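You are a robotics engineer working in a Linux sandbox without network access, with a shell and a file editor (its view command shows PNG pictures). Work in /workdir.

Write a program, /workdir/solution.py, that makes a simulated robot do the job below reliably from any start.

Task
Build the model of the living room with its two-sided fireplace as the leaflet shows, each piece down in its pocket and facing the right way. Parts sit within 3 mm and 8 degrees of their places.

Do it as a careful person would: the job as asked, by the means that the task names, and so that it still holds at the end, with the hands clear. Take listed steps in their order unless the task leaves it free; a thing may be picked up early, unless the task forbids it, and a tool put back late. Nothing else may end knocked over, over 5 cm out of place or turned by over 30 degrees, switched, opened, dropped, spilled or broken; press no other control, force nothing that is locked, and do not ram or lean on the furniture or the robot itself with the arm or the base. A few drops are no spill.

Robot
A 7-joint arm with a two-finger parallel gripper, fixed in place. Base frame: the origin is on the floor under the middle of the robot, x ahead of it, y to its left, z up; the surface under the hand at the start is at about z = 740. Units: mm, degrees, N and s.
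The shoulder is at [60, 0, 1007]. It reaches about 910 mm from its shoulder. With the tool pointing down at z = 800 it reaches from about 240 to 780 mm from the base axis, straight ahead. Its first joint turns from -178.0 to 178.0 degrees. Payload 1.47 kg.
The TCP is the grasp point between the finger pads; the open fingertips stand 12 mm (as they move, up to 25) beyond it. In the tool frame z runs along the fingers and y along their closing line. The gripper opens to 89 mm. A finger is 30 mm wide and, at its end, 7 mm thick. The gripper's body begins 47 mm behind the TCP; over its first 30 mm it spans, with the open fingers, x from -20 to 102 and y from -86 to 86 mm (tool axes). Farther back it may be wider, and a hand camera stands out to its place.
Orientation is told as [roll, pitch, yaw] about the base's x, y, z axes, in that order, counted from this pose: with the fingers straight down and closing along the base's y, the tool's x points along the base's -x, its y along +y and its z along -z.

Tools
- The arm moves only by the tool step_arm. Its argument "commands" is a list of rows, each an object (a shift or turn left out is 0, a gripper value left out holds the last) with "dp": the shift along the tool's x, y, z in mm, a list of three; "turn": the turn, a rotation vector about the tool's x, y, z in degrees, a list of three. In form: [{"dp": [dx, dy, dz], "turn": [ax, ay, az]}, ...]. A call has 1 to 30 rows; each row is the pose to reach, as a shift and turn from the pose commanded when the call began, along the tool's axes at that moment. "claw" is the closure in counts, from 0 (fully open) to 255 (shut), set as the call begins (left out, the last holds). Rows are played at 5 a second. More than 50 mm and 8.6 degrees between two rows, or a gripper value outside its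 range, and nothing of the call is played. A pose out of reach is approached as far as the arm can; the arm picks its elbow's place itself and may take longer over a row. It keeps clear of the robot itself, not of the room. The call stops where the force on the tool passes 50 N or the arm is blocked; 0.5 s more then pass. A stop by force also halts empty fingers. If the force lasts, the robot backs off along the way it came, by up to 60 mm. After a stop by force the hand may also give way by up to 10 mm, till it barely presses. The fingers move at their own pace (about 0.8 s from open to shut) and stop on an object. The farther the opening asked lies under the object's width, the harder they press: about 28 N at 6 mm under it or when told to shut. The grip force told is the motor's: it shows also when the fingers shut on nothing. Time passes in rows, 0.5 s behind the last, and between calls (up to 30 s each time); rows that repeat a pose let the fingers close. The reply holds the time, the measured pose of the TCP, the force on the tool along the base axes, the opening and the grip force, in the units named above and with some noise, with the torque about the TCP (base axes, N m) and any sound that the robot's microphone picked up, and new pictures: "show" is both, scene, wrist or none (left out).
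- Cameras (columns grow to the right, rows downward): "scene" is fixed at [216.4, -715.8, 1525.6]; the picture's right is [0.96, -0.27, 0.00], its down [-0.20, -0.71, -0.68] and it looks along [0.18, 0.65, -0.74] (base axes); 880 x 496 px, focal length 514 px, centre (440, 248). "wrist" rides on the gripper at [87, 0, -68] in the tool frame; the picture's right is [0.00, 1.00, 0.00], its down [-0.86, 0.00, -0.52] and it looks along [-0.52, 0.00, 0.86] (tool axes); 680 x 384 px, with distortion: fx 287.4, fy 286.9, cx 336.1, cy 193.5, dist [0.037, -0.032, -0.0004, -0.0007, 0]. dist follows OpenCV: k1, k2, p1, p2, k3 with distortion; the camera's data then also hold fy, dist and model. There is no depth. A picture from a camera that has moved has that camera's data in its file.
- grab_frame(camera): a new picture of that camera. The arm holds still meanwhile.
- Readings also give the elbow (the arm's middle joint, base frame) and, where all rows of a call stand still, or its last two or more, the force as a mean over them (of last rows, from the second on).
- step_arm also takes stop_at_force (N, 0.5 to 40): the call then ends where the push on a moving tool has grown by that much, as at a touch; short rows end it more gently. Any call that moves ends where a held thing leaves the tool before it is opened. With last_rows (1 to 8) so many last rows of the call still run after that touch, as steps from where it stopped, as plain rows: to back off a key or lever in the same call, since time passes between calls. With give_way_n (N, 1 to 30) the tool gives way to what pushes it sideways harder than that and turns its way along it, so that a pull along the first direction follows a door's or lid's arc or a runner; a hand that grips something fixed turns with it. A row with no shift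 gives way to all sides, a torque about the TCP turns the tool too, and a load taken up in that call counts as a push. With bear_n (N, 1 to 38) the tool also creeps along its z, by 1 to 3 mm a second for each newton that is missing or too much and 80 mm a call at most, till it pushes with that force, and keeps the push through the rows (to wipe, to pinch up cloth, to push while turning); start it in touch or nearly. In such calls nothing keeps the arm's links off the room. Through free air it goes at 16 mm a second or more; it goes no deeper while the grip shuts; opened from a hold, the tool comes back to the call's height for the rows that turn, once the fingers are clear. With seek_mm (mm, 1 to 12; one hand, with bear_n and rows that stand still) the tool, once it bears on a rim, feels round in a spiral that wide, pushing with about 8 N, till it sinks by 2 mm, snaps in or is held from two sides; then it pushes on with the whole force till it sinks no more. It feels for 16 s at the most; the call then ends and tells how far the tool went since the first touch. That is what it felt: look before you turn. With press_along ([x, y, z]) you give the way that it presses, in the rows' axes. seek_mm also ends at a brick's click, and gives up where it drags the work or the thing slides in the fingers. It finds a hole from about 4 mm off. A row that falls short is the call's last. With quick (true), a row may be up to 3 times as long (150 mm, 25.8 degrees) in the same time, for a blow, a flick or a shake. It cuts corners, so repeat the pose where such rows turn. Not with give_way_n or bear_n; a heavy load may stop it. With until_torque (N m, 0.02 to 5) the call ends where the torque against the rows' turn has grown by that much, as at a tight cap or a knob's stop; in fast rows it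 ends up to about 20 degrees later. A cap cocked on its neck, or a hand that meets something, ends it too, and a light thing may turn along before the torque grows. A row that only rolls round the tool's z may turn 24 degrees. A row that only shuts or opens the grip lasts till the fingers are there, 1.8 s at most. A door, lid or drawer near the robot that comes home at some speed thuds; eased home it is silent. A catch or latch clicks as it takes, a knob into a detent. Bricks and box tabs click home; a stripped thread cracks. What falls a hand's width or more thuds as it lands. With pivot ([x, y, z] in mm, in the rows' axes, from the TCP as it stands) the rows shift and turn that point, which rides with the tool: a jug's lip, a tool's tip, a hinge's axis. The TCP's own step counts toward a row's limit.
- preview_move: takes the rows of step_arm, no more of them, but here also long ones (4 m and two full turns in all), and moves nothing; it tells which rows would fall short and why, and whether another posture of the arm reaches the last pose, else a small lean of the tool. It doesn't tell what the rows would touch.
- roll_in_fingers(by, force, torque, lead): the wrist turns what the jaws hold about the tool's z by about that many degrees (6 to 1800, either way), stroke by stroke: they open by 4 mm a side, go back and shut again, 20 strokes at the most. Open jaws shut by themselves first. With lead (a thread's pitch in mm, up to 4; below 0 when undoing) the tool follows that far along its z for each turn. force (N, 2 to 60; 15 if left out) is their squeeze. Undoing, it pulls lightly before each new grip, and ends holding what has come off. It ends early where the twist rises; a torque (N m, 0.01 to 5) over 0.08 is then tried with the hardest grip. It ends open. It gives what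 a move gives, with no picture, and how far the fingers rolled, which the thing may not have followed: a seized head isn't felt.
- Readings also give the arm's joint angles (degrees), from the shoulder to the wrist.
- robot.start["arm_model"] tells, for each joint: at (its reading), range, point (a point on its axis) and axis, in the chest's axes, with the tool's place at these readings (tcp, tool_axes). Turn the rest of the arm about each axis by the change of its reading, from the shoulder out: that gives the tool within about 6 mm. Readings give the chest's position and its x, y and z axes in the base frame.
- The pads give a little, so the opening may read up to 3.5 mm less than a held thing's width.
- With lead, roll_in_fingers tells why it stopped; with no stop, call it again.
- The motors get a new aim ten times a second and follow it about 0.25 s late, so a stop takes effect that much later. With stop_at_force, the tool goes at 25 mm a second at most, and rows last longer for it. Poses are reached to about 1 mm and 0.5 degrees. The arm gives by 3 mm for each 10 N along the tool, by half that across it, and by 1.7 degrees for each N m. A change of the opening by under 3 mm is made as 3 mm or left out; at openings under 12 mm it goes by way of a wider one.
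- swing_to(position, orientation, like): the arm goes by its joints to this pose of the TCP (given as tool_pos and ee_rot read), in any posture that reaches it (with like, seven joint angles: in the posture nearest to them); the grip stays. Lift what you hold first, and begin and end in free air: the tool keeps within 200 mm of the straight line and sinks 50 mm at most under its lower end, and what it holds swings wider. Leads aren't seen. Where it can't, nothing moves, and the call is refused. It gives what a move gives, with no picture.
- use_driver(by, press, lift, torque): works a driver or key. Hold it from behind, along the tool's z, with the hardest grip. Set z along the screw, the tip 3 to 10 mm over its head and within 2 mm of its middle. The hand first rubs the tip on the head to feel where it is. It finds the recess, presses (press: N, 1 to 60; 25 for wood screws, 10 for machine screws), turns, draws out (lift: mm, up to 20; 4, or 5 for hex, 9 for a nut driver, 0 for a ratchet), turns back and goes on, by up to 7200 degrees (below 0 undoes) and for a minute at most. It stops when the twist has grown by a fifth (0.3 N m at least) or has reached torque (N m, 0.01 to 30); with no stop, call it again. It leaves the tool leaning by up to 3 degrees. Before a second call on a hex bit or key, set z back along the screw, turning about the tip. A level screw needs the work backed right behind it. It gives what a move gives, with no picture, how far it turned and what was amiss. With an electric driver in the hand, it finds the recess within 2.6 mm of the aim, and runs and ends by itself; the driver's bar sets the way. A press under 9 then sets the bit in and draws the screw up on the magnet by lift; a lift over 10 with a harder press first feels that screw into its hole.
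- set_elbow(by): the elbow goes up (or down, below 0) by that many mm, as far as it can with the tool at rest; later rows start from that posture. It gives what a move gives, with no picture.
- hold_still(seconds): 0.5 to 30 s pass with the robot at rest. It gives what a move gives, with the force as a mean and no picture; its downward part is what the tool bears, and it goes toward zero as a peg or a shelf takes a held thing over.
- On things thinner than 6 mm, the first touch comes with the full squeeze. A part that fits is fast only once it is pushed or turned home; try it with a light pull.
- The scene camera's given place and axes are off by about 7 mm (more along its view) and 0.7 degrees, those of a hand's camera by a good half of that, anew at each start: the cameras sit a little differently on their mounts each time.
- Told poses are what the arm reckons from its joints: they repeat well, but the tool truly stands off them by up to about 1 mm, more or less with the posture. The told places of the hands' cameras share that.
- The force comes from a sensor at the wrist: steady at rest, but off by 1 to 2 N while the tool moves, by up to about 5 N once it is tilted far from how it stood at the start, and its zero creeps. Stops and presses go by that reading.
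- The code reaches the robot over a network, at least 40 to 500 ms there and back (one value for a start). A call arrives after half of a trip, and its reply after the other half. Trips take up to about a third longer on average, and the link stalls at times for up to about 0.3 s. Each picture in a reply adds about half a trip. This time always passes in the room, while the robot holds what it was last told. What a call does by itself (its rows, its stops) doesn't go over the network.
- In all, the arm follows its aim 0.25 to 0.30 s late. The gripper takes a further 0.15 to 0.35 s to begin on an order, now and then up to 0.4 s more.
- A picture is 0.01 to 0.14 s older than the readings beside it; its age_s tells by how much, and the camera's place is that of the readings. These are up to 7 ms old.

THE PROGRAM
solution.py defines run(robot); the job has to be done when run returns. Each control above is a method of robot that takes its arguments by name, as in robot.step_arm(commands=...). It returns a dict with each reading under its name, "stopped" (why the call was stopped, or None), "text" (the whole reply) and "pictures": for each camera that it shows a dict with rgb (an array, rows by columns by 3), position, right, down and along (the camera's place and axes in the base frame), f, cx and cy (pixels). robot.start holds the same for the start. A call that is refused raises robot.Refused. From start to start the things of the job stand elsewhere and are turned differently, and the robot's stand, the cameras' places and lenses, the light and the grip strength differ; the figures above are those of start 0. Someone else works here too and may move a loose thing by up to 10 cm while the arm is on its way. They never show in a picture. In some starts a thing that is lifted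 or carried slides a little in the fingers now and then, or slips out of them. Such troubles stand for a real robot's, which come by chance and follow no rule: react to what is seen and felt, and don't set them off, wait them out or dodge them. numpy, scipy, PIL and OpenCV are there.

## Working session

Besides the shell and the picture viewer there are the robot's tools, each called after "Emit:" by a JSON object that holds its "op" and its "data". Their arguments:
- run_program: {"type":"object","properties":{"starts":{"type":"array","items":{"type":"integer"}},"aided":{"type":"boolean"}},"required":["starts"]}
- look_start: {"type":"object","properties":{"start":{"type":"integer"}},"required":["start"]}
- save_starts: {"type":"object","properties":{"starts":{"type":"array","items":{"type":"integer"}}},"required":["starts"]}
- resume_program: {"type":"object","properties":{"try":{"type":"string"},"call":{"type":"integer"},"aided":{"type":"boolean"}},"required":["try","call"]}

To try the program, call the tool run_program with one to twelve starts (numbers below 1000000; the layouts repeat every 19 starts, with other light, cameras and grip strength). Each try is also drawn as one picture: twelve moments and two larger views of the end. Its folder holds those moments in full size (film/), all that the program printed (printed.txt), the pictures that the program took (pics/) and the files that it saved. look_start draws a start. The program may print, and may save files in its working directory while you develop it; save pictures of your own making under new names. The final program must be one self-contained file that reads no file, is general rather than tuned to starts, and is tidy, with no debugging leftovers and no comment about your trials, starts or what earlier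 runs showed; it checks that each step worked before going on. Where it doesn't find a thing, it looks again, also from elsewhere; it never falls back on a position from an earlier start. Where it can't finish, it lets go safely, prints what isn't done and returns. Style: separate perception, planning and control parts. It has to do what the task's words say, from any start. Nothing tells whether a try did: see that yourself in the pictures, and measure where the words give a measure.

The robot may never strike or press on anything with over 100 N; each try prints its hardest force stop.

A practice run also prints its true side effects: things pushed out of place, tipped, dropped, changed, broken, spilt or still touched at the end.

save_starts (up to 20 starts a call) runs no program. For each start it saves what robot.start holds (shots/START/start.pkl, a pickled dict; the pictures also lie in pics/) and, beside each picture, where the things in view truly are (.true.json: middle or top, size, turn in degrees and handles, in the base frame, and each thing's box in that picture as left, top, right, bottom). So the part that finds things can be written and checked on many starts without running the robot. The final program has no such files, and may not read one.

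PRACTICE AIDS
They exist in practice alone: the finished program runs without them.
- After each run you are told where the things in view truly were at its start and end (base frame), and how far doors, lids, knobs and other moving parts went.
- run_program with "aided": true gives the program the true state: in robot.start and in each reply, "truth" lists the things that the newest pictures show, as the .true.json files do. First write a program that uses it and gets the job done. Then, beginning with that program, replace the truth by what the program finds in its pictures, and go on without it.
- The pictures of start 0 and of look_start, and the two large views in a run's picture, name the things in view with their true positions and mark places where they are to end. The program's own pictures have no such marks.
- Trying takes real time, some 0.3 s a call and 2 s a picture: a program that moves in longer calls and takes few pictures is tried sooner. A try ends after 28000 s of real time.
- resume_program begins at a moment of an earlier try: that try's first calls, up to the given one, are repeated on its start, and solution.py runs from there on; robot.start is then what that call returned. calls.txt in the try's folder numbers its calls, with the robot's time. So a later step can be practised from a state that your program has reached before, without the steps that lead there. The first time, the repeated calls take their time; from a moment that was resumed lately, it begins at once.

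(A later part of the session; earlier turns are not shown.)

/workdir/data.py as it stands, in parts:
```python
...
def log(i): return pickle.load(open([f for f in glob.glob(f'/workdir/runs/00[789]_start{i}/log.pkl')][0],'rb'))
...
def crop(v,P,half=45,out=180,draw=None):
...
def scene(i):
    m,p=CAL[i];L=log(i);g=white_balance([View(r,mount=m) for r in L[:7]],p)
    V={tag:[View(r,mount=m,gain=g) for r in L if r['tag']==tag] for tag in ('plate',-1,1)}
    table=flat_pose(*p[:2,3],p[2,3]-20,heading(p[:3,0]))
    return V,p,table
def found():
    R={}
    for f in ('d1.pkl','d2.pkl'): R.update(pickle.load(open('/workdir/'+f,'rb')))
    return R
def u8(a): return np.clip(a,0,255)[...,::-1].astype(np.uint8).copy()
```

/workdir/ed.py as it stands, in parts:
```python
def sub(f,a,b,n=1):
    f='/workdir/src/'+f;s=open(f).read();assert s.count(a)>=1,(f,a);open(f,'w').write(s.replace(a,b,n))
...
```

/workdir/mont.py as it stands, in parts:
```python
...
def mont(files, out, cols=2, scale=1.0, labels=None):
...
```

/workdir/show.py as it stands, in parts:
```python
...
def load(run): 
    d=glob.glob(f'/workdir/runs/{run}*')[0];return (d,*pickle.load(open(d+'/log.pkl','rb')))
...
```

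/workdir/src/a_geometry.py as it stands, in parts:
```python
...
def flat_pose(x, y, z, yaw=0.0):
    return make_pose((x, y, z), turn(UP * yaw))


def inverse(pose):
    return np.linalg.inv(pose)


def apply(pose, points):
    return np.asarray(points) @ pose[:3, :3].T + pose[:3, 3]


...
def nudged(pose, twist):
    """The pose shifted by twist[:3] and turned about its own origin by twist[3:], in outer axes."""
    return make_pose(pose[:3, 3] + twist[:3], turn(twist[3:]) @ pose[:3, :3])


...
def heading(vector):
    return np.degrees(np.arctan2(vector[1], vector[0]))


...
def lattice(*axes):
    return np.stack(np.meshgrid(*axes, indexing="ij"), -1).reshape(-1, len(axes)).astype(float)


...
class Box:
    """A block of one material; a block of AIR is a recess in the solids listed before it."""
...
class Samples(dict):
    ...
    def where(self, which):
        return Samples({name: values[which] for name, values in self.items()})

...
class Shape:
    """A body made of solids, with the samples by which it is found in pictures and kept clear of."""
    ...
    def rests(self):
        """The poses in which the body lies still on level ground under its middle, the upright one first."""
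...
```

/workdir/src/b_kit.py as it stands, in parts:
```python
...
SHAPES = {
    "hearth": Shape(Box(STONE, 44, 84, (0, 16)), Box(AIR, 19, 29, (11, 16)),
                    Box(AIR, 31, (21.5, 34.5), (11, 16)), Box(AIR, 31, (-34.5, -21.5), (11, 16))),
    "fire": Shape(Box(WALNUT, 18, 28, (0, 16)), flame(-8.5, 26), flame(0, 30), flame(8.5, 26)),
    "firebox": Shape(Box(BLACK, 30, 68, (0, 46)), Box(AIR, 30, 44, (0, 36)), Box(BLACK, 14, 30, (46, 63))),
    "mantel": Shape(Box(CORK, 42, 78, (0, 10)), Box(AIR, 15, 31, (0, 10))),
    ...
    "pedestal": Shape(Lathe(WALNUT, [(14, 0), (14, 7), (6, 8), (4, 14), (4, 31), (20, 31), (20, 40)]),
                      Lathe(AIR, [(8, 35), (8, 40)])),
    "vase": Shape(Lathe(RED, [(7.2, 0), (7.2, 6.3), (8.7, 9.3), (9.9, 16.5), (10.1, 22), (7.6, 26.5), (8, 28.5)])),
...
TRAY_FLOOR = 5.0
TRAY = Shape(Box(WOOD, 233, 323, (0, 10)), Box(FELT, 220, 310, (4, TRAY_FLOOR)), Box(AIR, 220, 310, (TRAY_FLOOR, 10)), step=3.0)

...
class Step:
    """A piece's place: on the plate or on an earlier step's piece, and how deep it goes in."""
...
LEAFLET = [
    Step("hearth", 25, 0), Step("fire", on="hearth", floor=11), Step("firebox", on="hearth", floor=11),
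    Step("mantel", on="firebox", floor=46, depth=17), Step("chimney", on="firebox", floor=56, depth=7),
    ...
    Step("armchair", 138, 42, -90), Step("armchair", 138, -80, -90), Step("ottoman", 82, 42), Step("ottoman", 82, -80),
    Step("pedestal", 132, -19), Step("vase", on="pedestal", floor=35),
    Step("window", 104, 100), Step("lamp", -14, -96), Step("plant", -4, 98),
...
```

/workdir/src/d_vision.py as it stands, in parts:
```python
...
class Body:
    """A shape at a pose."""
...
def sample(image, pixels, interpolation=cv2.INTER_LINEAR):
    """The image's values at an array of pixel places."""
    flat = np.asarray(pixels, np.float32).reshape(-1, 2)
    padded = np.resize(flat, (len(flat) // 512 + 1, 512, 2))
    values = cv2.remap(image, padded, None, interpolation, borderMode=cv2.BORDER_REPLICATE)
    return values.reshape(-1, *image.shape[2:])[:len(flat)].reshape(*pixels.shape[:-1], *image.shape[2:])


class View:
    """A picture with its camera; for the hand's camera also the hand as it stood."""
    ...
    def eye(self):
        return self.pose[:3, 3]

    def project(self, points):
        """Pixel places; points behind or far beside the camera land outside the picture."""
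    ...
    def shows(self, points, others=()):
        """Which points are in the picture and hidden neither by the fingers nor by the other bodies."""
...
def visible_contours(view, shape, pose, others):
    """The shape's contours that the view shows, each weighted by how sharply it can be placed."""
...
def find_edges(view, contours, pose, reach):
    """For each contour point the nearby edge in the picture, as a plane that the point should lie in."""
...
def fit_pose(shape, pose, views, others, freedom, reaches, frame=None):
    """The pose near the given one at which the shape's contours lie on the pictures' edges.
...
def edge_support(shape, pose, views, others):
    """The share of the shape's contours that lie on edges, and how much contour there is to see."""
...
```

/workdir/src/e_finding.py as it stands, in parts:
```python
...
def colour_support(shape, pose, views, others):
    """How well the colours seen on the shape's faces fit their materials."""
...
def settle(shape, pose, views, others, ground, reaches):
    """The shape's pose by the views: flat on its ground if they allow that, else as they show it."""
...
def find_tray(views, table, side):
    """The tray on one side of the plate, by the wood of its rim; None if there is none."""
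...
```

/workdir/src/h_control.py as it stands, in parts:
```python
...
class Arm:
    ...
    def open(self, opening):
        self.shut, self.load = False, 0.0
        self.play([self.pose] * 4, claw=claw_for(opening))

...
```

```bash
cd /workdir && cat dev/log.py build.py lib.py ed.py brief.py show.py stock.py held_test.py data.py det.py plan_test.py; ls dev; du -sh runs/*; ls -la runs/015_start3
```

```text
import pickle, traceback
LOG, CALLS = [], []
def note(what, **kw): LOG.append(dict(what=what, call=len(CALLS), **kw))
class Proxy:
    def __init__(self, robot):
        self._r = robot; self.start = robot.start; self.Refused = robot.Refused
    def __getattr__(self, name):
        f = getattr(self._r, name)
        def g(**kw):
            r = f(**kw)
            s = dict(r); s['pictures'] = {c: {k: v for k, v in p.items() if k != 'rgb'} for c, p in (r.get('pictures') or {}).items()}
            CALLS.append((name, kw, s)); return r
        return g
_run = run
def run(robot):
    try: _run(Proxy(robot))
    except Exception: print(len(CALLS), ' '.join(l.strip() for l in traceback.format_exc().splitlines() if 'File' in l or l[0]!=' ')[-260:], CALLS[-1][2]['stopped'])
    finally: pickle.dump((LOG, CALLS, robot.start), open('log.pkl', 'wb'))
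import glob,sys
s=''.join(open(f).read() for f in sorted(glob.glob('/workdir/src/*.py')))
if len(sys.argv)==1: s=''.join(l for l in s.splitlines(True) if '# DEBUG' not in l)
for f in sys.argv[1:]: s+='\n\n'+open(f).read()
open('/workdir/solution.py','w').write(s.rstrip()+'\n')
import glob,sys,types
_m=sys.modules[__name__]
for _f in sorted(glob.glob('/workdir/src/*.py')): exec(compile(open(_f).read(),_f,'exec'),globals())
import pickle,json,time
from mont import mont
np.set_printoptions(precision=2,suppress=True,linewidth=170)
def note(*a,**k): pass
def sub(f,a,b,n=1):
    f='/workdir/src/'+f;s=open(f).read();assert s.count(a)>=1,(f,a);open(f,'w').write(s.replace(a,b,n))
def between(f,a,b,new):
    f='/workdir/src/'+f;s=open(f).read();i=s.index(a);j=s.index(b,i) if b else len(s);open(f,'w').write(s[:i]+new+s[j:])
from show import *
for r in sys.argv[1:]:
    d,LOG,CALLS,st=load(r);print('==',r,len(CALLS));out=[]
    for e in LOG:
        w=e['what'];c=e['call']
        if w=='plan': out.append(f"[{c} {e['kind']}{'' if e['final'] else '>park'}"+(f" lean{e['lean']:.0f}" if e['lean']>20 else '')+']')
        if w=='setback': out.append(f"\n  {c} SETBACK {e['why']}")
        if w=='found' and e['new'] and c>40: out.append(f"FOUND{int(e['lying'])} "+','.join(f"{k} {s[1]:.2f} tilt{angle_between(p[:3,2],UP):.0f} z{p[2,3]:.0f}" for k,p,s in e['new']))
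        if w=='found' and e['lying'] and e['missing']: out.append(f"MISSING {e['missing']}")
        if w=='seated' and e['amount']>40 and (e['support']<.25 or e['raised']>2.8 or np.linalg.norm(e['off'][:3])>3 or np.linalg.norm(e['off'][3:])>7): out.append(f"UNSEATED({c} {e['kind']} n{e['views']} a{e['amount']:.0f} s{e['support']:.2f} r{e['raised']:.1f} {e['off'].round(1)})")
        if w=='held' and e['slid']>e['kept']+.1: out.append(f"SLID({c} {e['kept']:.2f}>{e['slid']:.2f} {e['by'][[0,2,4]].round(1)})")
        if w=='insert' and e['left']>1.4: out.append(f"LEFT({c} {e['left']:.1f})")
    print(' '.join(out))
from lib import *
import sys
def load(run): 
    d=glob.glob(f'/workdir/runs/{run}*')[0];return (d,*pickle.load(open(d+'/log.pkl','rb')))
def fmt(v):
    if isinstance(v,np.ndarray): return str(v.round(2)) if v.ndim==1 else None
    if isinstance(v,(float,np.floating)): return f'{v:.2f}'
    if isinstance(v,tuple): return ' '.join(map(fmt,v))
    if isinstance(v,list) and len(v)>7: return None
    if isinstance(v,list) and v and isinstance(v[0],np.ndarray): return None
    return str(v)
def rview(d,LOG,CALLS,call):
    cal=[e for e in LOG if e['what']=='cal'][0];r=dict(CALLS[call-1][2]);p=dict(r['pictures']['wrist'])
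    p['rgb']=cv2.imread(sorted(glob.glob(d+'/pics/*_wrist.png'),key=lambda f:int(f.split('/')[-1].split('_')[0]))[sum('wrist' in c[2]['pictures'] for c in CALLS[:call])])[...,::-1];r['pictures']={'wrist':p}
    return View(r,mount=cal['mount'],gain=cal['gain'])
def draw(v,bodies,s=1.4):
    im=cv2.resize(np.clip(v.image,0,255)[...,::-1].astype(np.uint8),None,fx=s,fy=s,interpolation=cv2.INTER_CUBIC)
    for b in bodies:
        cs=visible_contours(v,b.shape,b.pose,[o for o in bodies if o is not b])
        for q in (v.project(apply(b.pose,cs.point))+.5)*s: cv2.circle(im,(int(q[0]),int(q[1])),0,(0,255,0),1)
    return im
def ev(LOG,what,call): return [e for e in LOG if e['what']==what and e['call']<=call][-1]
if __name__=='__main__':
    d,LOG,CALLS,st=load(sys.argv[1]);a,b=(int(x) for x in sys.argv[2:4]);only=sys.argv[4:]
    for e in LOG:
        if a<=e['call']<=b and (not only or e['what'] in only): print(e['call'],e['what'],' '.join(f'{k}={fmt(v)}' for k,v in e.items() if k not in('what','call') and fmt(v)))
from show import *
def stock(r,call,k=0):
    d,LOG,CALLS,st=load(r);S=[e for e in LOG if e['what']=='stock' and e['call']==call][k]
    pics=[k+1 for k,c in enumerate(CALLS) if 'wrist' in c[2]['pictures'] and k<call]
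    V=[rview(d,LOG,CALLS,[p for p in pics if np.allclose(tool_pose(CALLS[p-1][2]),t)][-1]) for t in S['tools']]
    W=Workplace(S['table'],Body(PLATE,S['plate'],'plate'),[Body(TRAY,q,'tray') for q in S['trays']],[Body(SHAPES[k],q,k) for k,q in S['loose']])
    left=list(LEAFLET)
    for k,q in S['built']:
        s=min((s for s in left if s.kind==k),key=lambda s:np.linalg.norm((W.plate.pose@s.place)[:2,3]-q[:2,3]));left.remove(s);W.built[s]=Body(SHAPES[k],q,k)
    return W,V,S['table']@flat_pose(*S['place'],0),LOG
from show import *
import lib
lib.ALWAYS=True
def carries(r):
    d,LOG,CALLS,st=load(r);out=[]
    for e in LOG:
        if e['what']=='closed': out.append([e])
        if e['what']=='grip' and out: out[-1].append(e)
    return d,LOG,CALLS,[c for c in out if len(c)>2]
def pivot(shape,grip,w):
    P=apply(grip,shape.skin.point);t=tip_length(w);m=(np.abs(P[:,0])<15)&(P[:,2]<t)&(P[:,2]>t-39);y=np.abs(P[:,1]);m&=y>y[m].max()-1.2
    return P[m].mean(0)*[1,0,1]
if __name__=='__main__':
  for r in sys.argv[1:]:
    d,LOG,CALLS,C=carries(r);print('==',r)
    for cl,ref,*rest in C:
        sh=SHAPES[ref['kind']];H=Hold(sh,ref['grip'],pivot(sh,ref['grip'],cl['width']),rview(d,LOG,CALLS,ref['call']),[]);s=''
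        for e in rest[:2]:
            H.update(rview(d,LOG,CALLS,e['call']),[]);o=H.options
            s+=f" | {e['call']} {o[0][0]:.2f}"
            if max(o[1][0],o[2][0])>o[0][0]+.04 or o[0][0]<.6: s+=f" z {o[1][0]:.2f} {o[1][1][2]:.1f} full {o[2][0]:.2f} {o[2][1][[0,2,4]].round(1)}"
        if 'full' in s: print(ref['kind'],s,flush=True)
from lib import *
import os
def log(i): return pickle.load(open([f for f in glob.glob(f'/workdir/runs/00[789]_start{i}/log.pkl')][0],'rb'))
def truth(i):
    T={}
    for c in ('scene','wrist'):
        for t in json.load(open(f'/workdir/shots/{i}/pics/000_{c}.true.json'))['things']: T[(t['name'],tuple(t['centre']))]=t
    return list(T.values())
CAL=pickle.load(open('/workdir/cal.pkl','rb')) if os.path.exists('/workdir/cal.pkl') else {}
def views(i):
    m,p=CAL[i];L=log(i)
    return {tag:[View(r,mount=m) for r in L if r['tag']==tag] for tag in ('plate',-1,1)},p
def crop(v,P,half=45,out=180,draw=None):
    c=v.project(np.array(P,float));s=out/(2*half*v.scale_at(np.array(P,float)))
    M=np.array([[s,0,out/2-s*c[0]],[0,s,out/2-s*c[1]]])
    im=np.clip(cv2.warpAffine(v.image,M,(out,out),flags=cv2.INTER_CUBIC),0,255)[:,:,::-1].astype(np.uint8).copy()
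    for b,col in draw or []:
        cs=visible_contours(v,b.shape,b.pose,[])
        for q in v.project(apply(b.pose,cs.point))*s+M[:,2]:
            if 0<=q[0]<out-1 and 0<=q[1]<out-1: im[int(q[1]+.5),int(q[0]+.5)]=col
    return im
NAMES={'model hearth':'hearth','model log fire':'fire','model firebox':'firebox','model mantel':'mantel','model chimney':'chimney','model sofa corner':'corner','model sofa seat':'seat','model coffee table':'coffee table','model media unit':'media unit','model television':'television','model ottoman':'ottoman','model armchair':'armchair','model pedestal table':'pedestal','model vase':'vase','model window seat':'window','model floor lamp':'lamp','model potted plant':'plant'}
def true_pose(t):
    n=NAMES[t['name']];return n,flat_pose(*t['centre'][:2],t['foot_top_z'][0],t['yaw']+180*(n in('seat','corner','armchair')))
def scene(i):
    m,p=CAL[i];L=log(i);g=white_balance([View(r,mount=m) for r in L[:7]],p)
    V={tag:[View(r,mount=m,gain=g) for r in L if r['tag']==tag] for tag in ('plate',-1,1)}
    table=flat_pose(*p[:2,3],p[2,3]-20,heading(p[:3,0]))
    return V,p,table
def found():
    R={}
    for f in ('d1.pkl','d2.pkl'): R.update(pickle.load(open('/workdir/'+f,'rb')))
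    return R
def u8(a): return np.clip(a,0,255)[...,::-1].astype(np.uint8).copy()
from data import *
import sys
ALL=list(SHAPES)+['seat','armchair','ottoman'];R={}
for i in map(int,sys.argv[2:]):
    V,p,table=scene(i);T=[true_pose(t) for t in truth(i)];t=time.time()
    trays=[find_tray(V[side],table,side) for side in (-1,1)];plate=Body(PLATE,p)
    def ground(P): return table[2,3]+np.maximum(20*plate.covers(P),5*np.any([b.covers(P) for b in trays],0))
    Es={side:Evidence(V[side],table@flat_pose(side*360,-10,0),(185,205),ground) for side in (-1,1)}
    left=list(ALL);found=[]
    for lying in (False,True):
        for side in (-1,1):
            f=recognise(Es[side],V[side],left,found,ground,lying);found+=f
            for b in f: left.remove(b.kind)
    out=[]
    for b in found:
        c=[twist_between(q,nearest_twin(b.shape,b.pose,q)) for n,q in T if n==b.kind];e=min(c,key=lambda e:np.linalg.norm(e[:3])) if c else np.zeros(6)
        tilt=angle_between(b.pose[:3,2],UP);bad=np.abs(e).max()>1.3 and np.abs(e[:3]).max()<50
        if bad or tilt>.2 or b.score[1]<.5 or max(b.score[2]+[0])>.8*b.score[0]: out.append(f"   {b.kind} {b.score[0]:.2f} {b.score[1]:.2f} riv {max(b.score[2]+[0])} tilt {tilt:.1f} {e.round(1) if bad else ''}")
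    print(i,'missing',left,round(time.time()-t));print('\n'.join(out))
    R[i]=([(b.kind,b.pose) for b in found],[b.pose for b in trays])
pickle.dump(R,open(sys.argv[1],'wb'))
from data import *
import geo,sys
R=found()
def world(i):
    st=geo.start(i);kin=Kinematics(st);v=View(st);cam=inverse(v.tool)@v.told
    m,p=CAL[i];table=flat_pose(*p[:2,3],p[2,3]-20,heading(p[:3,0]))
    return kin,cam,Workplace(table,Body(PLATE,p,'plate'),[Body(TRAY,q,'tray') for q in R[i][1]],[Body(SHAPES[k],q,k) for k,q in R[i][0]])
if __name__=='__main__':
  for i in map(int,sys.argv[1:]):
    kin,cam,W=world(i);N=Navigator(kin,W.table)
    t=time.time();out=[];hs=[]
    for step in LEAFLET:
        for hop in range(6):
            tr=next_transfer(lambda b:GraspPlanner(kin,cam,W,b,[]),W,step)
            if not tr: out.append(step.kind+' NONE');break
            b=tr.piece;tool=tr.source@tr.grasp
            T=Terrain(W.table,W.bodies(b));pts=np.vstack([hand_points(opening_for(tr.width)),Body(b.shape,inverse(tr.grasp)).points])
            path=N.route(T,shifted(tool,12*UP),Handler.above(T,tr.target@tr.grasp,pts,25),pts,20)
            hs.append(int(max((q@inverse(tr.grasp))[2,3] for q in path)-740) if path else 'NOROUTE')
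            if tr.total>8.5 or hop or not tr.step: out.append(f"{b.kind}:{tr.total:.1f}/{tr.cost:.1f} w{tr.width:.0f} lean{angle_between(tool[:3,2],-UP):.0f} J4 {kin.solve([tool])[0][0,3]:.0f}")
            b.pose=tr.target
            if tr.step: W.loose.remove(b);W.built[step]=b;break
    print(i,round(time.time()-t),'; '.join(out),hs,flush=True)
capture.py
contact.py
log.py
quant.py
survey.py
972K	runs/002_start1
16M	runs/003_start0
36M	runs/004_start0
964K	runs/005_start0
17M	runs/006_start0
18M	runs/007_start3
18M	runs/007_start4
18M	runs/008_start0
18M	runs/008_start1
18M	runs/008_start10
18M	runs/008_start11
18M	runs/008_start12
18M	runs/008_start13
18M	runs/008_start2
18M	runs/008_start5
18M	runs/008_start6
18M	runs/008_start7
18M	runs/008_start8
18M	runs/008_start9
18M	runs/009_start14
18M	runs/009_start15
18M	runs/009_start16
18M	runs/009_start17
18M	runs/009_start18
4.2M	runs/010_start0
3.7M	runs/011_start0
3.6M	runs/012_start0
3.9M	runs/013_start0
3.9M	runs/014_start2
3.6M	runs/014_start4
4.3M	runs/014_start5
3.7M	runs/014_start6
3.9M	runs/014_start7
3.9M	runs/014_start8
5.4M	runs/015_start2
5.9M	runs/015_start3
4.7M	runs/015_start6
5.8M	runs/015_start8
total 6040
drwxr-xr-x  2 agent agent    4096 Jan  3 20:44 .
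drwxr-xr-x 40 agent agent    4096 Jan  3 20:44 ..
-rw-r--r--  1 agent agent   19542 Jan  1  1970 calls.txt
-rw-r--r--  1 agent agent 1548725 Jan  1  1970 film.png
-rw-r--r--  1 agent agent 4491925 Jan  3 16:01 log.pkl
-rw-r--r--  1 agent agent     767 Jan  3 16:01 printed.txt
-rw-r--r--  1 agent agent  102405 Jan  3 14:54 solution.py
```

```bash
cd /workdir && export OMP_NUM_THREADS=1 OPENBLAS_NUM_THREADS=1 && ls shots/3 shots/3/pics && python3 - <<'E'
import json,glob,collections
C=collections.defaultdict(list)
for f in sorted(glob.glob('shots/*/pics/*.true.json')):
    for t in json.load(open(f))['things']: C[t['name']].append((f.split('/')[1],t))
for k,v in C.items(): print(k,len(v),{tuple(t.get('size',())) for _,t in v} if len({tuple(t.get('size',())) for _,t in v})<5 else list({tuple(t.get('size',())) for _,t in v})[:5])
for s,t in C['model vase'][:30]: print(s,{k:v for k,v in t.items() if k not in('name','box')})
E
nproc; free -m
```

```text
shots/3:
pics
start.pkl

shots/3/pics:
000_scene.json
000_scene.png
000_scene.true.json
000_wrist.json
000_wrist.png
000_wrist.true.json
model hearth 38 {(44.0, 84.0, 16.0)}
model log fire 38 {(18.0, 28.0, 30.0)}
model firebox 38 {(30.0, 68.0, 63.0)}
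model mantel 38 {(42.0, 78.0, 10.0)}
model chimney 38 {(32.0, 64.0, 46.0)}
model sofa corner 38 {(42.0, 42.0, 42.0)}
model sofa seat 76 {(42.0, 42.0, 42.0)}
model coffee table 38 {(36.0, 52.0, 24.0)}
model media unit 38 {(104.0, 26.0, 26.0)}
model television 38 {(64.0, 16.0, 45.0)}
model ottoman 76 {(27.0, 27.0, 26.0)}
model armchair 76 {(36.0, 38.0, 52.0)}
model pedestal table 38 {(40.0, 40.0, 40.0)}
1
               total        used        free      shared  buff/cache   available
Mem:            3984         342        3319          13         546        3642
Swap:              0           0           0
```

```bash
cd /workdir && cat dimfit.py | head -60; cat lathefit.py; cat mont.py
```

```text
from lib import *
from crops import C,proj,best
IM=[cv2.GaussianBlur(c['rgb'].astype(np.float32),(0,0),.6) for c in C]
items={'hearth':(452,311,745,2),'fire':(369,361,745,-86),'firebox':(500,-229,745,-2),'mantel':(420,-233,745,2),'chimney':(578,-357,745,4),'corner':(291,436,745,93),'seat':(358,289,745,44),
'coffee table':(423,443,745,-174),'media unit':(511,392,745,-97),'television':(475,-365,745,125),'armchair':(369,436,745,95),'ottoman':(292,286,745,0),'pedestal':(405,-429,740,0),'vase':(344,-295,745,0),'window':(542,-232,745,88),'lamp':(403,-378,745,0),'plant':(553,274,745,0)}
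try: items.update(pickle.load(open('items.pkl','rb')))
except: pass
def views(name):
    S=SHAPES[name];p=apply(flat_pose(*items[name]),S.middle)
    return [k for k,c in enumerate(C) if np.linalg.norm(p-c['position'])<290 and angle_between(p-c['position'],c['along'])<50]
def vis(name,k):
    S=SHAPES[name];T=flat_pose(*items[name]);c=C[k];ct=S.contours(apply(inverse(T),c['position']));P=apply(T,ct.point);uv=proj(c,P)
    ok=(uv[:,0]>6)&(uv[:,0]<674)&(uv[:,1]>6)&(uv[:,1]<378)&~((uv[:,1]>245)&(((uv[:,0]>60)&(uv[:,0]<235))|((uv[:,0]>455)&(uv[:,0]<640))))
    for o in items:
        if o!=name:
            I=inverse(flat_pose(*items[o]));ok&=~SHAPES[o].hides(apply(I,P),apply(I,c['position']))
    return ct.where(ok),P[ok],uv[ok],T
def meas(name,k,rad):
    ct,P,uv,T=vis(name,k);c=C[k]
    if len(P)<5: return None
    t=unit(proj(c,P+ct.along@T[:3,:3].T)-uv);n=np.c_[-t[:,1],t[:,0]]
    w=np.abs(dot(proj(c,P[:,None]+ct.spans@T[:3,:3].T)-uv[:,None],n[:,None]));w=np.where(ct.facing,w,99).min(1)
    o=np.arange(-rad-1,rad+1.01,.25);pr=0
    for s in (-1,0,1):
        m=(uv[:,None]+o[None,:,None]*n[:,None]+s*t[:,None]).astype(np.float32);pr=pr+cv2.remap(IM[k],m[...,0],m[...,1],cv2.INTER_CUBIC)/3
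    d=pr[:,4:]-pr[:,:-4];g=np.sqrt((d**2).mean(-1)+3*d.var(-1));o=o[2:-2]
    pk=(g[:,1:-1]>=g[:,:-2])&(g[:,1:-1]>g[:,2:]);j=(pk*g[:,1:-1]*np.exp(-.5*(o[1:-1]/(rad*.6))**2)).argmax(1)+1;r=np.arange(len(j));a,b,e=g[r,j-1],g[r,j],g[r,j+1]
    off=o[j]+.25*np.clip(.5*(a-e)/(a-2*b+e-1e-6),-1,1)
    wt=pk[r,j-1]*np.clip((b-1.5)/8,0,1)*np.where(ct.rim,1,np.where(ct.bend<-20,.15,.5))*np.clip(w/3.5,.1,1)**2*np.where(ct.point[:,2]<.5,.2,1)
    J=np.stack([dot(proj(c,P+T[:3,i])-uv,n) for i in range(3)],1)
    return ct,J,off,wt
def derivs(S,ct):
    cols={};p=ct.point
    for si,s in enumerate(S.solids):
        if isinstance(s,Box):
            on=np.all((p>s.low-.01)&(p<s.high+.01),1);tol=.02+.3*s.bevel
            for ax in range(3):
                for v,nm in ((s.low[ax],'lo'),(s.high[ax],'hi')):
                    m=on&(abs(p[:,ax]-v)<tol)&(abs(ct.along[:,ax])<.5);key=('xyz'[ax],abs(v) if ax<2 and abs(s.low[ax]+s.high[ax])<.01 else v,'s' if ax<2 and abs(s.low[ax]+s.high[ax])<.01 else '')
                    D=cols.setdefault(key,np.zeros((len(p),3)));D[m,ax]=np.sign(v) if key[2] else 1
        else:
            q=p-s.centre;rz=np.c_[np.hypot(q[:,0],q[:,1]),q[:,2]];rad=unit(q*[1,1,0])
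            for i in range(len(s.profile)):
                w=np.zeros(len(p))
                for j in (i-1,i+1):
                    if 0<=j<len(s.profile):
                        a,b=s.profile[i],s.profile[j];t=np.clip((rz-a)@(b-a)/((b-a)@(b-a)),0,1);w=np.maximum(w,(1-t)*(np.linalg.norm(a+t[:,None]*(b-a)-rz,axis=1)<.05))
                cols[('r',si,tuple(s.profile[i]))]=w[:,None]*rad;cols[('h',si,tuple(s.profile[i]))]=w[:,None]*UP
    return cols
def fit(name):
    S=SHAPES[name];ks=views(name)
    for rad in (6,5,4,3,3,0):
        M=[m for m in (meas(name,k,rad or 3) for k in ks) if m]
        ct=Samples.joined([m[0] for m in M]);J,off,wt=[np.concatenate([m[i] for m in M]) for i in (1,2,3)]
        A=np.c_[J[:,:2],dot(J,np.cross(UP,ct.point))*np.pi/180];keys=[]
        if not rad: cols=derivs(S,ct);keys=list(cols);A=np.c_[A,np.stack([dot(J,cols[k]) for k in keys],1)]
        x=np.zeros(A.shape[1])
        for sc in (3,2,1,.7,.5,.4,.4):
            w=wt/(1+((A@x-off)/sc)**2);H=A.T@(A*w[:,None])+np.eye(len(x))*.3;x=np.linalg.solve(H,A.T@(w*off))
        T=flat_pose(*items[name]);p=apply(T,[x[0],x[1],0]);items[name]=(*p,items[name][3]+(0 if isinstance(S.solids[0],Lathe) else x[2]))
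from data import *
from scipy.optimize import minimize
R=found()
L=pickle.load(open('runs/004_start0/log.pkl','rb'));he=pickle.load(open('he0.pkl','rb'));VV=[View(l,mount=nudged(np.eye(4),he[:6])) for l in L[30:]]
it={k:flat_pose(*v) for k,v in pickle.load(open('items.pkl','rb')).items()}
D=[(VV,it['vase'],0)]
for i in (3,17,1,9,16):
    V,p,table=scene(i);q=[q for k,q in R[i][0] if k=='vase'][0]
    if i==17:
        c=apply(q,[0,0,12]);q=flat_pose(*c[:2],table[2,3],heading(table[:3,0])+90)@SHAPES['vase'].rests[1]
    D.append((V[1],q,i in(3,17)))
def shape(x): return Shape(Lathe(RED,[(x[0],0),(x[0],x[1]),(x[2],x[3]),(x[4],x[5]),(x[6],x[7]),(x[8],x[9]),(x[10],x[11])]))
x=np.array([7.5,6,9.2,9.5,10.4,16,10.4,22,7.4,26.5,8,28.5])
def cost(x):
    s=shape(x);c=0
    for vs,q,ly in D:
        for v in vs:
            cs=visible_contours(v,s,q,[])
            cs=cs.where(cs.rim)
            if cs.count: e=find_edges(v,cs,q,2.5);c+=(1+2*ly)*np.average(e.strength*np.exp(-.5*(e.offset/.6)**2),weights=e.expected+1e-6)
    return -c
for rep in range(3):
    s=shape(x);D=[(vs,fit_pose(s,q,vs,[],[5,5,3,10,10,10] if ly else [3,3,.3,.01,.01,.01],(5,4,3,2,2)),ly) for vs,q,ly in D]
    best=cost(x)
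    for k in range(12):
        for d in (.25,-.25):
            while True:
                y=x.copy();y[k]+=d*(1+(k%2 and k<10));c=cost(y)
                if c<best-.02: x,best=y,c
                else: break
    print(x,best,[angle_between(q[:3,2],UP).round(1) for _,q,ly in D if ly],shape(x).rests[1][:3,2],flush=True)
s=shape(x);ims=[]
for vs,q,ly in D[:3]: ims+=[crop(v,apply(q,[0,0,14]),24,240,[(Body(s,q),(255,255,0))]) for v in vs[1:7]]
mont(ims,'v/a.png',6)
import sys, cv2, numpy as np
def mont(files, out, cols=2, scale=1.0, labels=None):
    ims=[cv2.imread(f) if isinstance(f,str) else f for f in files]
    h=max(i.shape[0] for i in ims); w=max(i.shape[1] for i in ims)
    rows=(len(ims)+cols-1)//cols
    M=np.zeros((rows*h,cols*w,3),np.uint8)
    for k,i in enumerate(ims):
        i=i.copy()
        cv2.putText(i,str(labels[k] if labels else k),(3,16),0,0.55,(0,0,255),2)
        M[k//cols*h:k//cols*h+i.shape[0],k%cols*w:k%cols*w+i.shape[1]]=i
    if scale!=1: M=cv2.resize(M,None,fx=scale,fy=scale,interpolation=cv2.INTER_CUBIC if scale>1 else cv2.INTER_AREA)
    cv2.imwrite(out,M)
```

```bash
cd /workdir && export OMP_NUM_THREADS=1 OPENBLAS_NUM_THREADS=1 && cat > t.py <<'E'
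from data import *
R=found();ims=[]
for i in (3,8,0):
    V,p,table=scene(i)
    for side,q in zip((-1,1),R[i][1]):
        v=V[side][-1]
        g=apply(q,lattice(np.arange(-135,135,.6),np.arange(-180,180,.6),[10]))
        im=u8(sample(v.image,v.project(g)).reshape(450,600,3))
        for hx,hy in ((116.5,161.5),(110,155)):
            cv2.rectangle(im,(int(300-hy/.6),int(225-hx/.6)),(int(300+hy/.6),int(225+hx/.6)),(0,255,0),1)
        ims.append(im)
        print(i,side,apply(inverse(table),q[:3,3]),heading(q[:3,0])-heading(table[:3,0]))
mont(ims,'v/a.png',2)
E
python3 t.py
```

```text
3 -1 [-329.38  -30.24    0.  ] -2.776763632967132
3 1 [317.22  -0.54   0.  ] 2.169187187320169
8 -1 [-330.56  -15.21    0.  ] 1.8267132648721116
8 1 [343.11 -22.35   0.  ] 5.778768039999704
0 -1 [-335.14  -20.01    0.01] -2.7413085392124543
0 1 [319.74 -12.87   0.01] -1.6532165975347795
```

View /workdir/v/a.png

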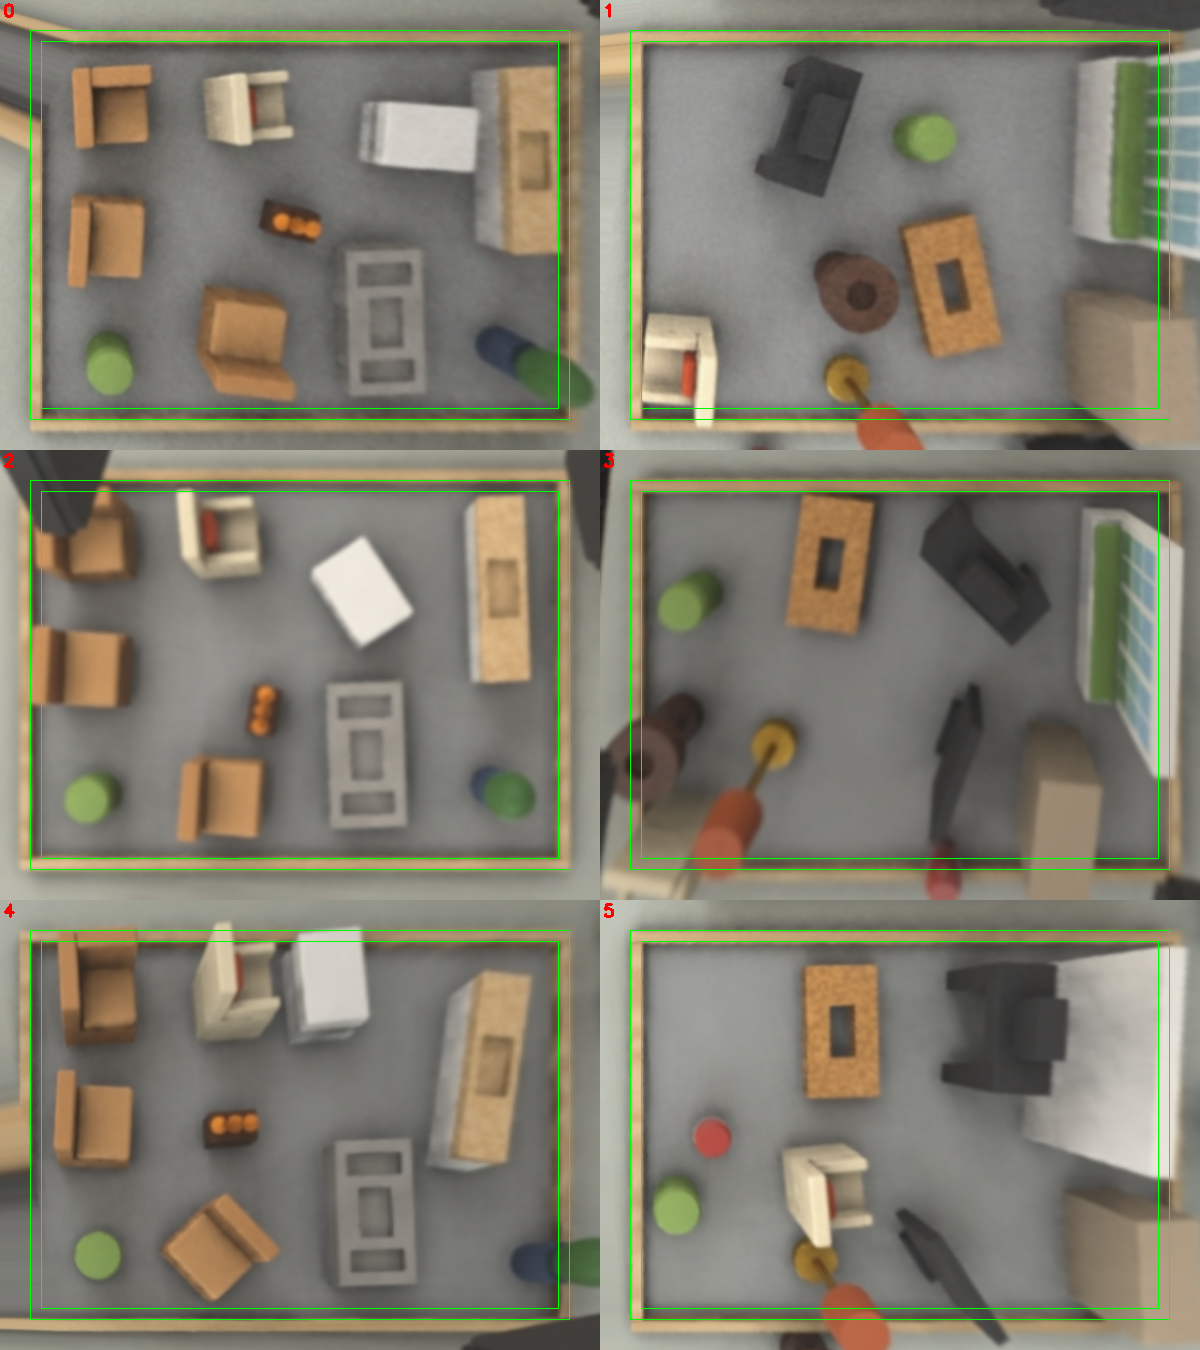

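```bash
cd /workdir && export OMP_NUM_THREADS=1 OPENBLAS_NUM_THREADS=1 && cat > t.py <<'E'
from data import *
import lib
def tray(a,b,w,h): return Shape(Box(WOOD,a,b,(0,h)),Box(FELT,a-2*w,b-2*w,(4,5)),Box(AIR,a-2*w,b-2*w,(5,h)),step=3.0)
x=np.array([240,330,6,10.]);lib.TRAY=tray(*x);D=[]
for i in (3,8,0,5):
    V,p,table=scene(i)
    for side in (-1,1): D.append((V[side],find_tray(V[side],table,side).pose))
def cost(x):
    s=tray(*x);c=0
    for vs,q in D:
        for v in vs[::2]:
            cs=visible_contours(v,s,q,[]);cs=cs.where(cs.point[:,2]>6)
            e=find_edges(v,cs,q,2.5);c+=np.average(e.strength*np.exp(-.5*(e.offset/.7)**2))
    return -c/32
for rep in range(2):
    best=cost(x)
    for k in range(4):
        for d in (.5,-.5):
            while True:
                y=x.copy();y[k]+=d;c=cost(y)
                if c<best-.001: x,best=y,c
                else: break
    s=tray(*x);D=[(vs,fit_pose(s,q,vs,[],[5,5,.01,.01,.01,1],(3,2,2))) for vs,q in D]
    print(x,best,[round(edge_support(s,q,vs,[])[0],2) for vs,q in D],flush=True)
E
time python3 t.py
```

```text
[239.5 329.5   6.5  10.5] -0.7886866816418344 [np.float64(0.84), np.float64(0.75), np.float64(0.87), np.float64(0.77), np.float64(0.88), np.float64(0.85), np.float64(0.89), np.float64(0.84)]
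[239.5 329.5   6.5  10.5] -0.789306363346541 [np.float64(0.84), np.float64(0.75), np.float64(0.87), np.float64(0.77), np.float64(0.88), np.float64(0.85), np.float64(0.89), np.float64(0.84)]
real	0m13.793s
user	0m13.285s
sys	0m0.496s
```

```bash
cd /workdir && export OMP_NUM_THREADS=1 OPENBLAS_NUM_THREADS=1 && cat > t2.py <<'E'
from data import *
R=found()
L=pickle.load(open('runs/004_start0/log.pkl','rb'));he=pickle.load(open('he0.pkl','rb'));VV=[View(l,mount=nudged(np.eye(4),he[:6])) for l in L[30:]]
it={k:flat_pose(*v) for k,v in pickle.load(open('items.pkl','rb')).items()}
q=it['vase'];VV=sorted([v for v in VV if v.shows(apply(q,[[0,0,14]]))[0]],key=lambda v:np.linalg.norm(v.eye-q[:3,3]))
ims=[crop(v,apply(q,[0,0,14]),24,200) for v in VV[:7]]
for i in (3,17,1,9):
    V,p,table=scene(i);q=[q for k,q in R[i][0] if k=='vase'][0]
    ims+=[crop(v,apply(q,[0,0,14]),24,200) for v in V[1][:7]]
mont(ims,'v/a.png',7)
E
time python3 t2.py
```

```text
real	0m0.954s
user	0m0.785s
sys	0m0.148s
```

View /workdir/v/a.png

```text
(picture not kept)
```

```bash
cd /workdir && export OMP_NUM_THREADS=1 OPENBLAS_NUM_THREADS=1 && python3 - <<'E'
from ed import *
s=open('/workdir/src/b_kit.py').read()
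if '(11, 16)' in s:
    sub('b_kit.py','(11, 16)','(12, 16)',3)
    sub('b_kit.py','[(8, 35), (8, 40)]','[(8, 36), (8, 40)]')
    sub('b_kit.py','Step("fire", on="hearth", floor=11), Step("firebox", on="hearth", floor=11)','Step("fire", on="hearth", floor=12, depth=4), Step("firebox", on="hearth", floor=12, depth=4)')
    sub('b_kit.py','on="pedestal", floor=35)','on="pedestal", floor=36, depth=4)')
    sub('b_kit.py','TRAY = Shape(Box(WOOD, 233, 323, (0, 10)), Box(FELT, 220, 310, (4, TRAY_FLOOR)), Box(AIR, 220, 310, (TRAY_FLOOR, 10)), step=3.0)',
        'TRAY = Shape(Box(WOOD, 239.5, 329.5, (0, 10.5)), Box(FELT, 226.5, 316.5, (4, TRAY_FLOOR)),\n             Box(AIR, 226.5, 316.5, (TRAY_FLOOR, 10.5)), step=3.0)')
E
cat > t2.py <<'E'
from data import *
R=found();S=SHAPES['vase'];ims=[]
print([r.round(2) for r in S.rests])
for i in (3,17,1,9):
    V,p,table=scene(i);q=[q for k,q in R[i][0] if k=='vase'][0];vs=V[1]
    c=apply(q,S.middle);lying=i in(3,17)
    opts=[flat_pose(*c[:2],table[2,3],heading(q[:3,2])+90+a)@S.rests[1] for a in (0,180)] if lying else [q,flat_pose(*q[:3,3])@S.rests[2]]
    for o in opts:
        f=fit_pose(S,o,vs,[],[5,5,3,3,3,6],(5,4,3,2,2,2));b=Body(S,f)
        g=settle(S,f,vs,[],lambda P:q[2,3] if not lying else table[2,3],(3,2,2))
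        print(i,f[:3,2],apply(f,S.middle),edge_support(S,f,vs,[])[0],colour_support(S,f,vs,[]),edge_support(S,g,vs,[])[0],g[:3,2])
        if lying: ims+=[crop(v,c,22,200,[(Body(S,g),(255,255,0))]) for v in vs]
mont(ims,'v/a.png',7)
E
python3 t2.py
```

```text
[array([[1., 0., 0., 0.],
       [0., 1., 0., 0.],
       [0., 0., 1., 0.],
       [0., 0., 0., 1.]]), array([[ 1.  ,  0.  ,  0.  , -0.  ],
       [ 0.  ,  0.12, -0.99, 14.14],
       [ 0.  ,  0.99,  0.12,  7.3 ],
       [ 0.  ,  0.  ,  0.  ,  1.  ]]), array([[ 1. ,  0. ,  0. , -0. ],
       [ 0. , -1. , -0. ,  0. ],
       [ 0. ,  0. , -1. , 28.5],
       [ 0. ,  0. ,  0. ,  1. ]])]
3 [ 0.77 -0.63  0.07] [779.76  26.38 749.57] 0.7659792753933052 0.8067271615058802 0.7503673333770735 [ 0.77 -0.63  0.12]
3 [-0.79  0.61  0.04] [779.7   26.39 750.34] 0.5680987235476125 0.7844936671005067 0.577706157446982 [-0.8   0.61 -0.  ]
17 [-0.02 -1.    0.07] [ 525.04 -564.32  750.17] 0.7595592324793417 0.8278947178789056 0.7393564320872528 [-0.03 -0.99  0.12]
17 [0.03 1.   0.07] [ 525.23 -564.46  750.47] 0.5197005100630359 0.8127595721016185 0.4961756921402951 [0.03 0.99 0.12]
1 [0.02 0.01 1.  ] [559.86  66.72 759.11] 0.7616830248232436 0.8650363302062042 0.7615848313026929 [0. 0. 1.]
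1 [-0.04 -0.02 -1.  ] [560.25  66.93 760.42] 0.5864083733014326 0.8071491867601486 0.5587178266493458 [ 0.  0. -1.]
9 [ 0.02 -0.01  1.  ] [725.57  63.43 759.92] 0.8169004859602822 0.8838859487010957 0.8102117126447606 [ 0. -0.  1.]
9 [ 0.05 -0.03 -1.  ] [725.99  63.   761.05] 0.6205696129659962 0.8143767824656629 0.6245637284091116 [-0. -0. -1.]
```

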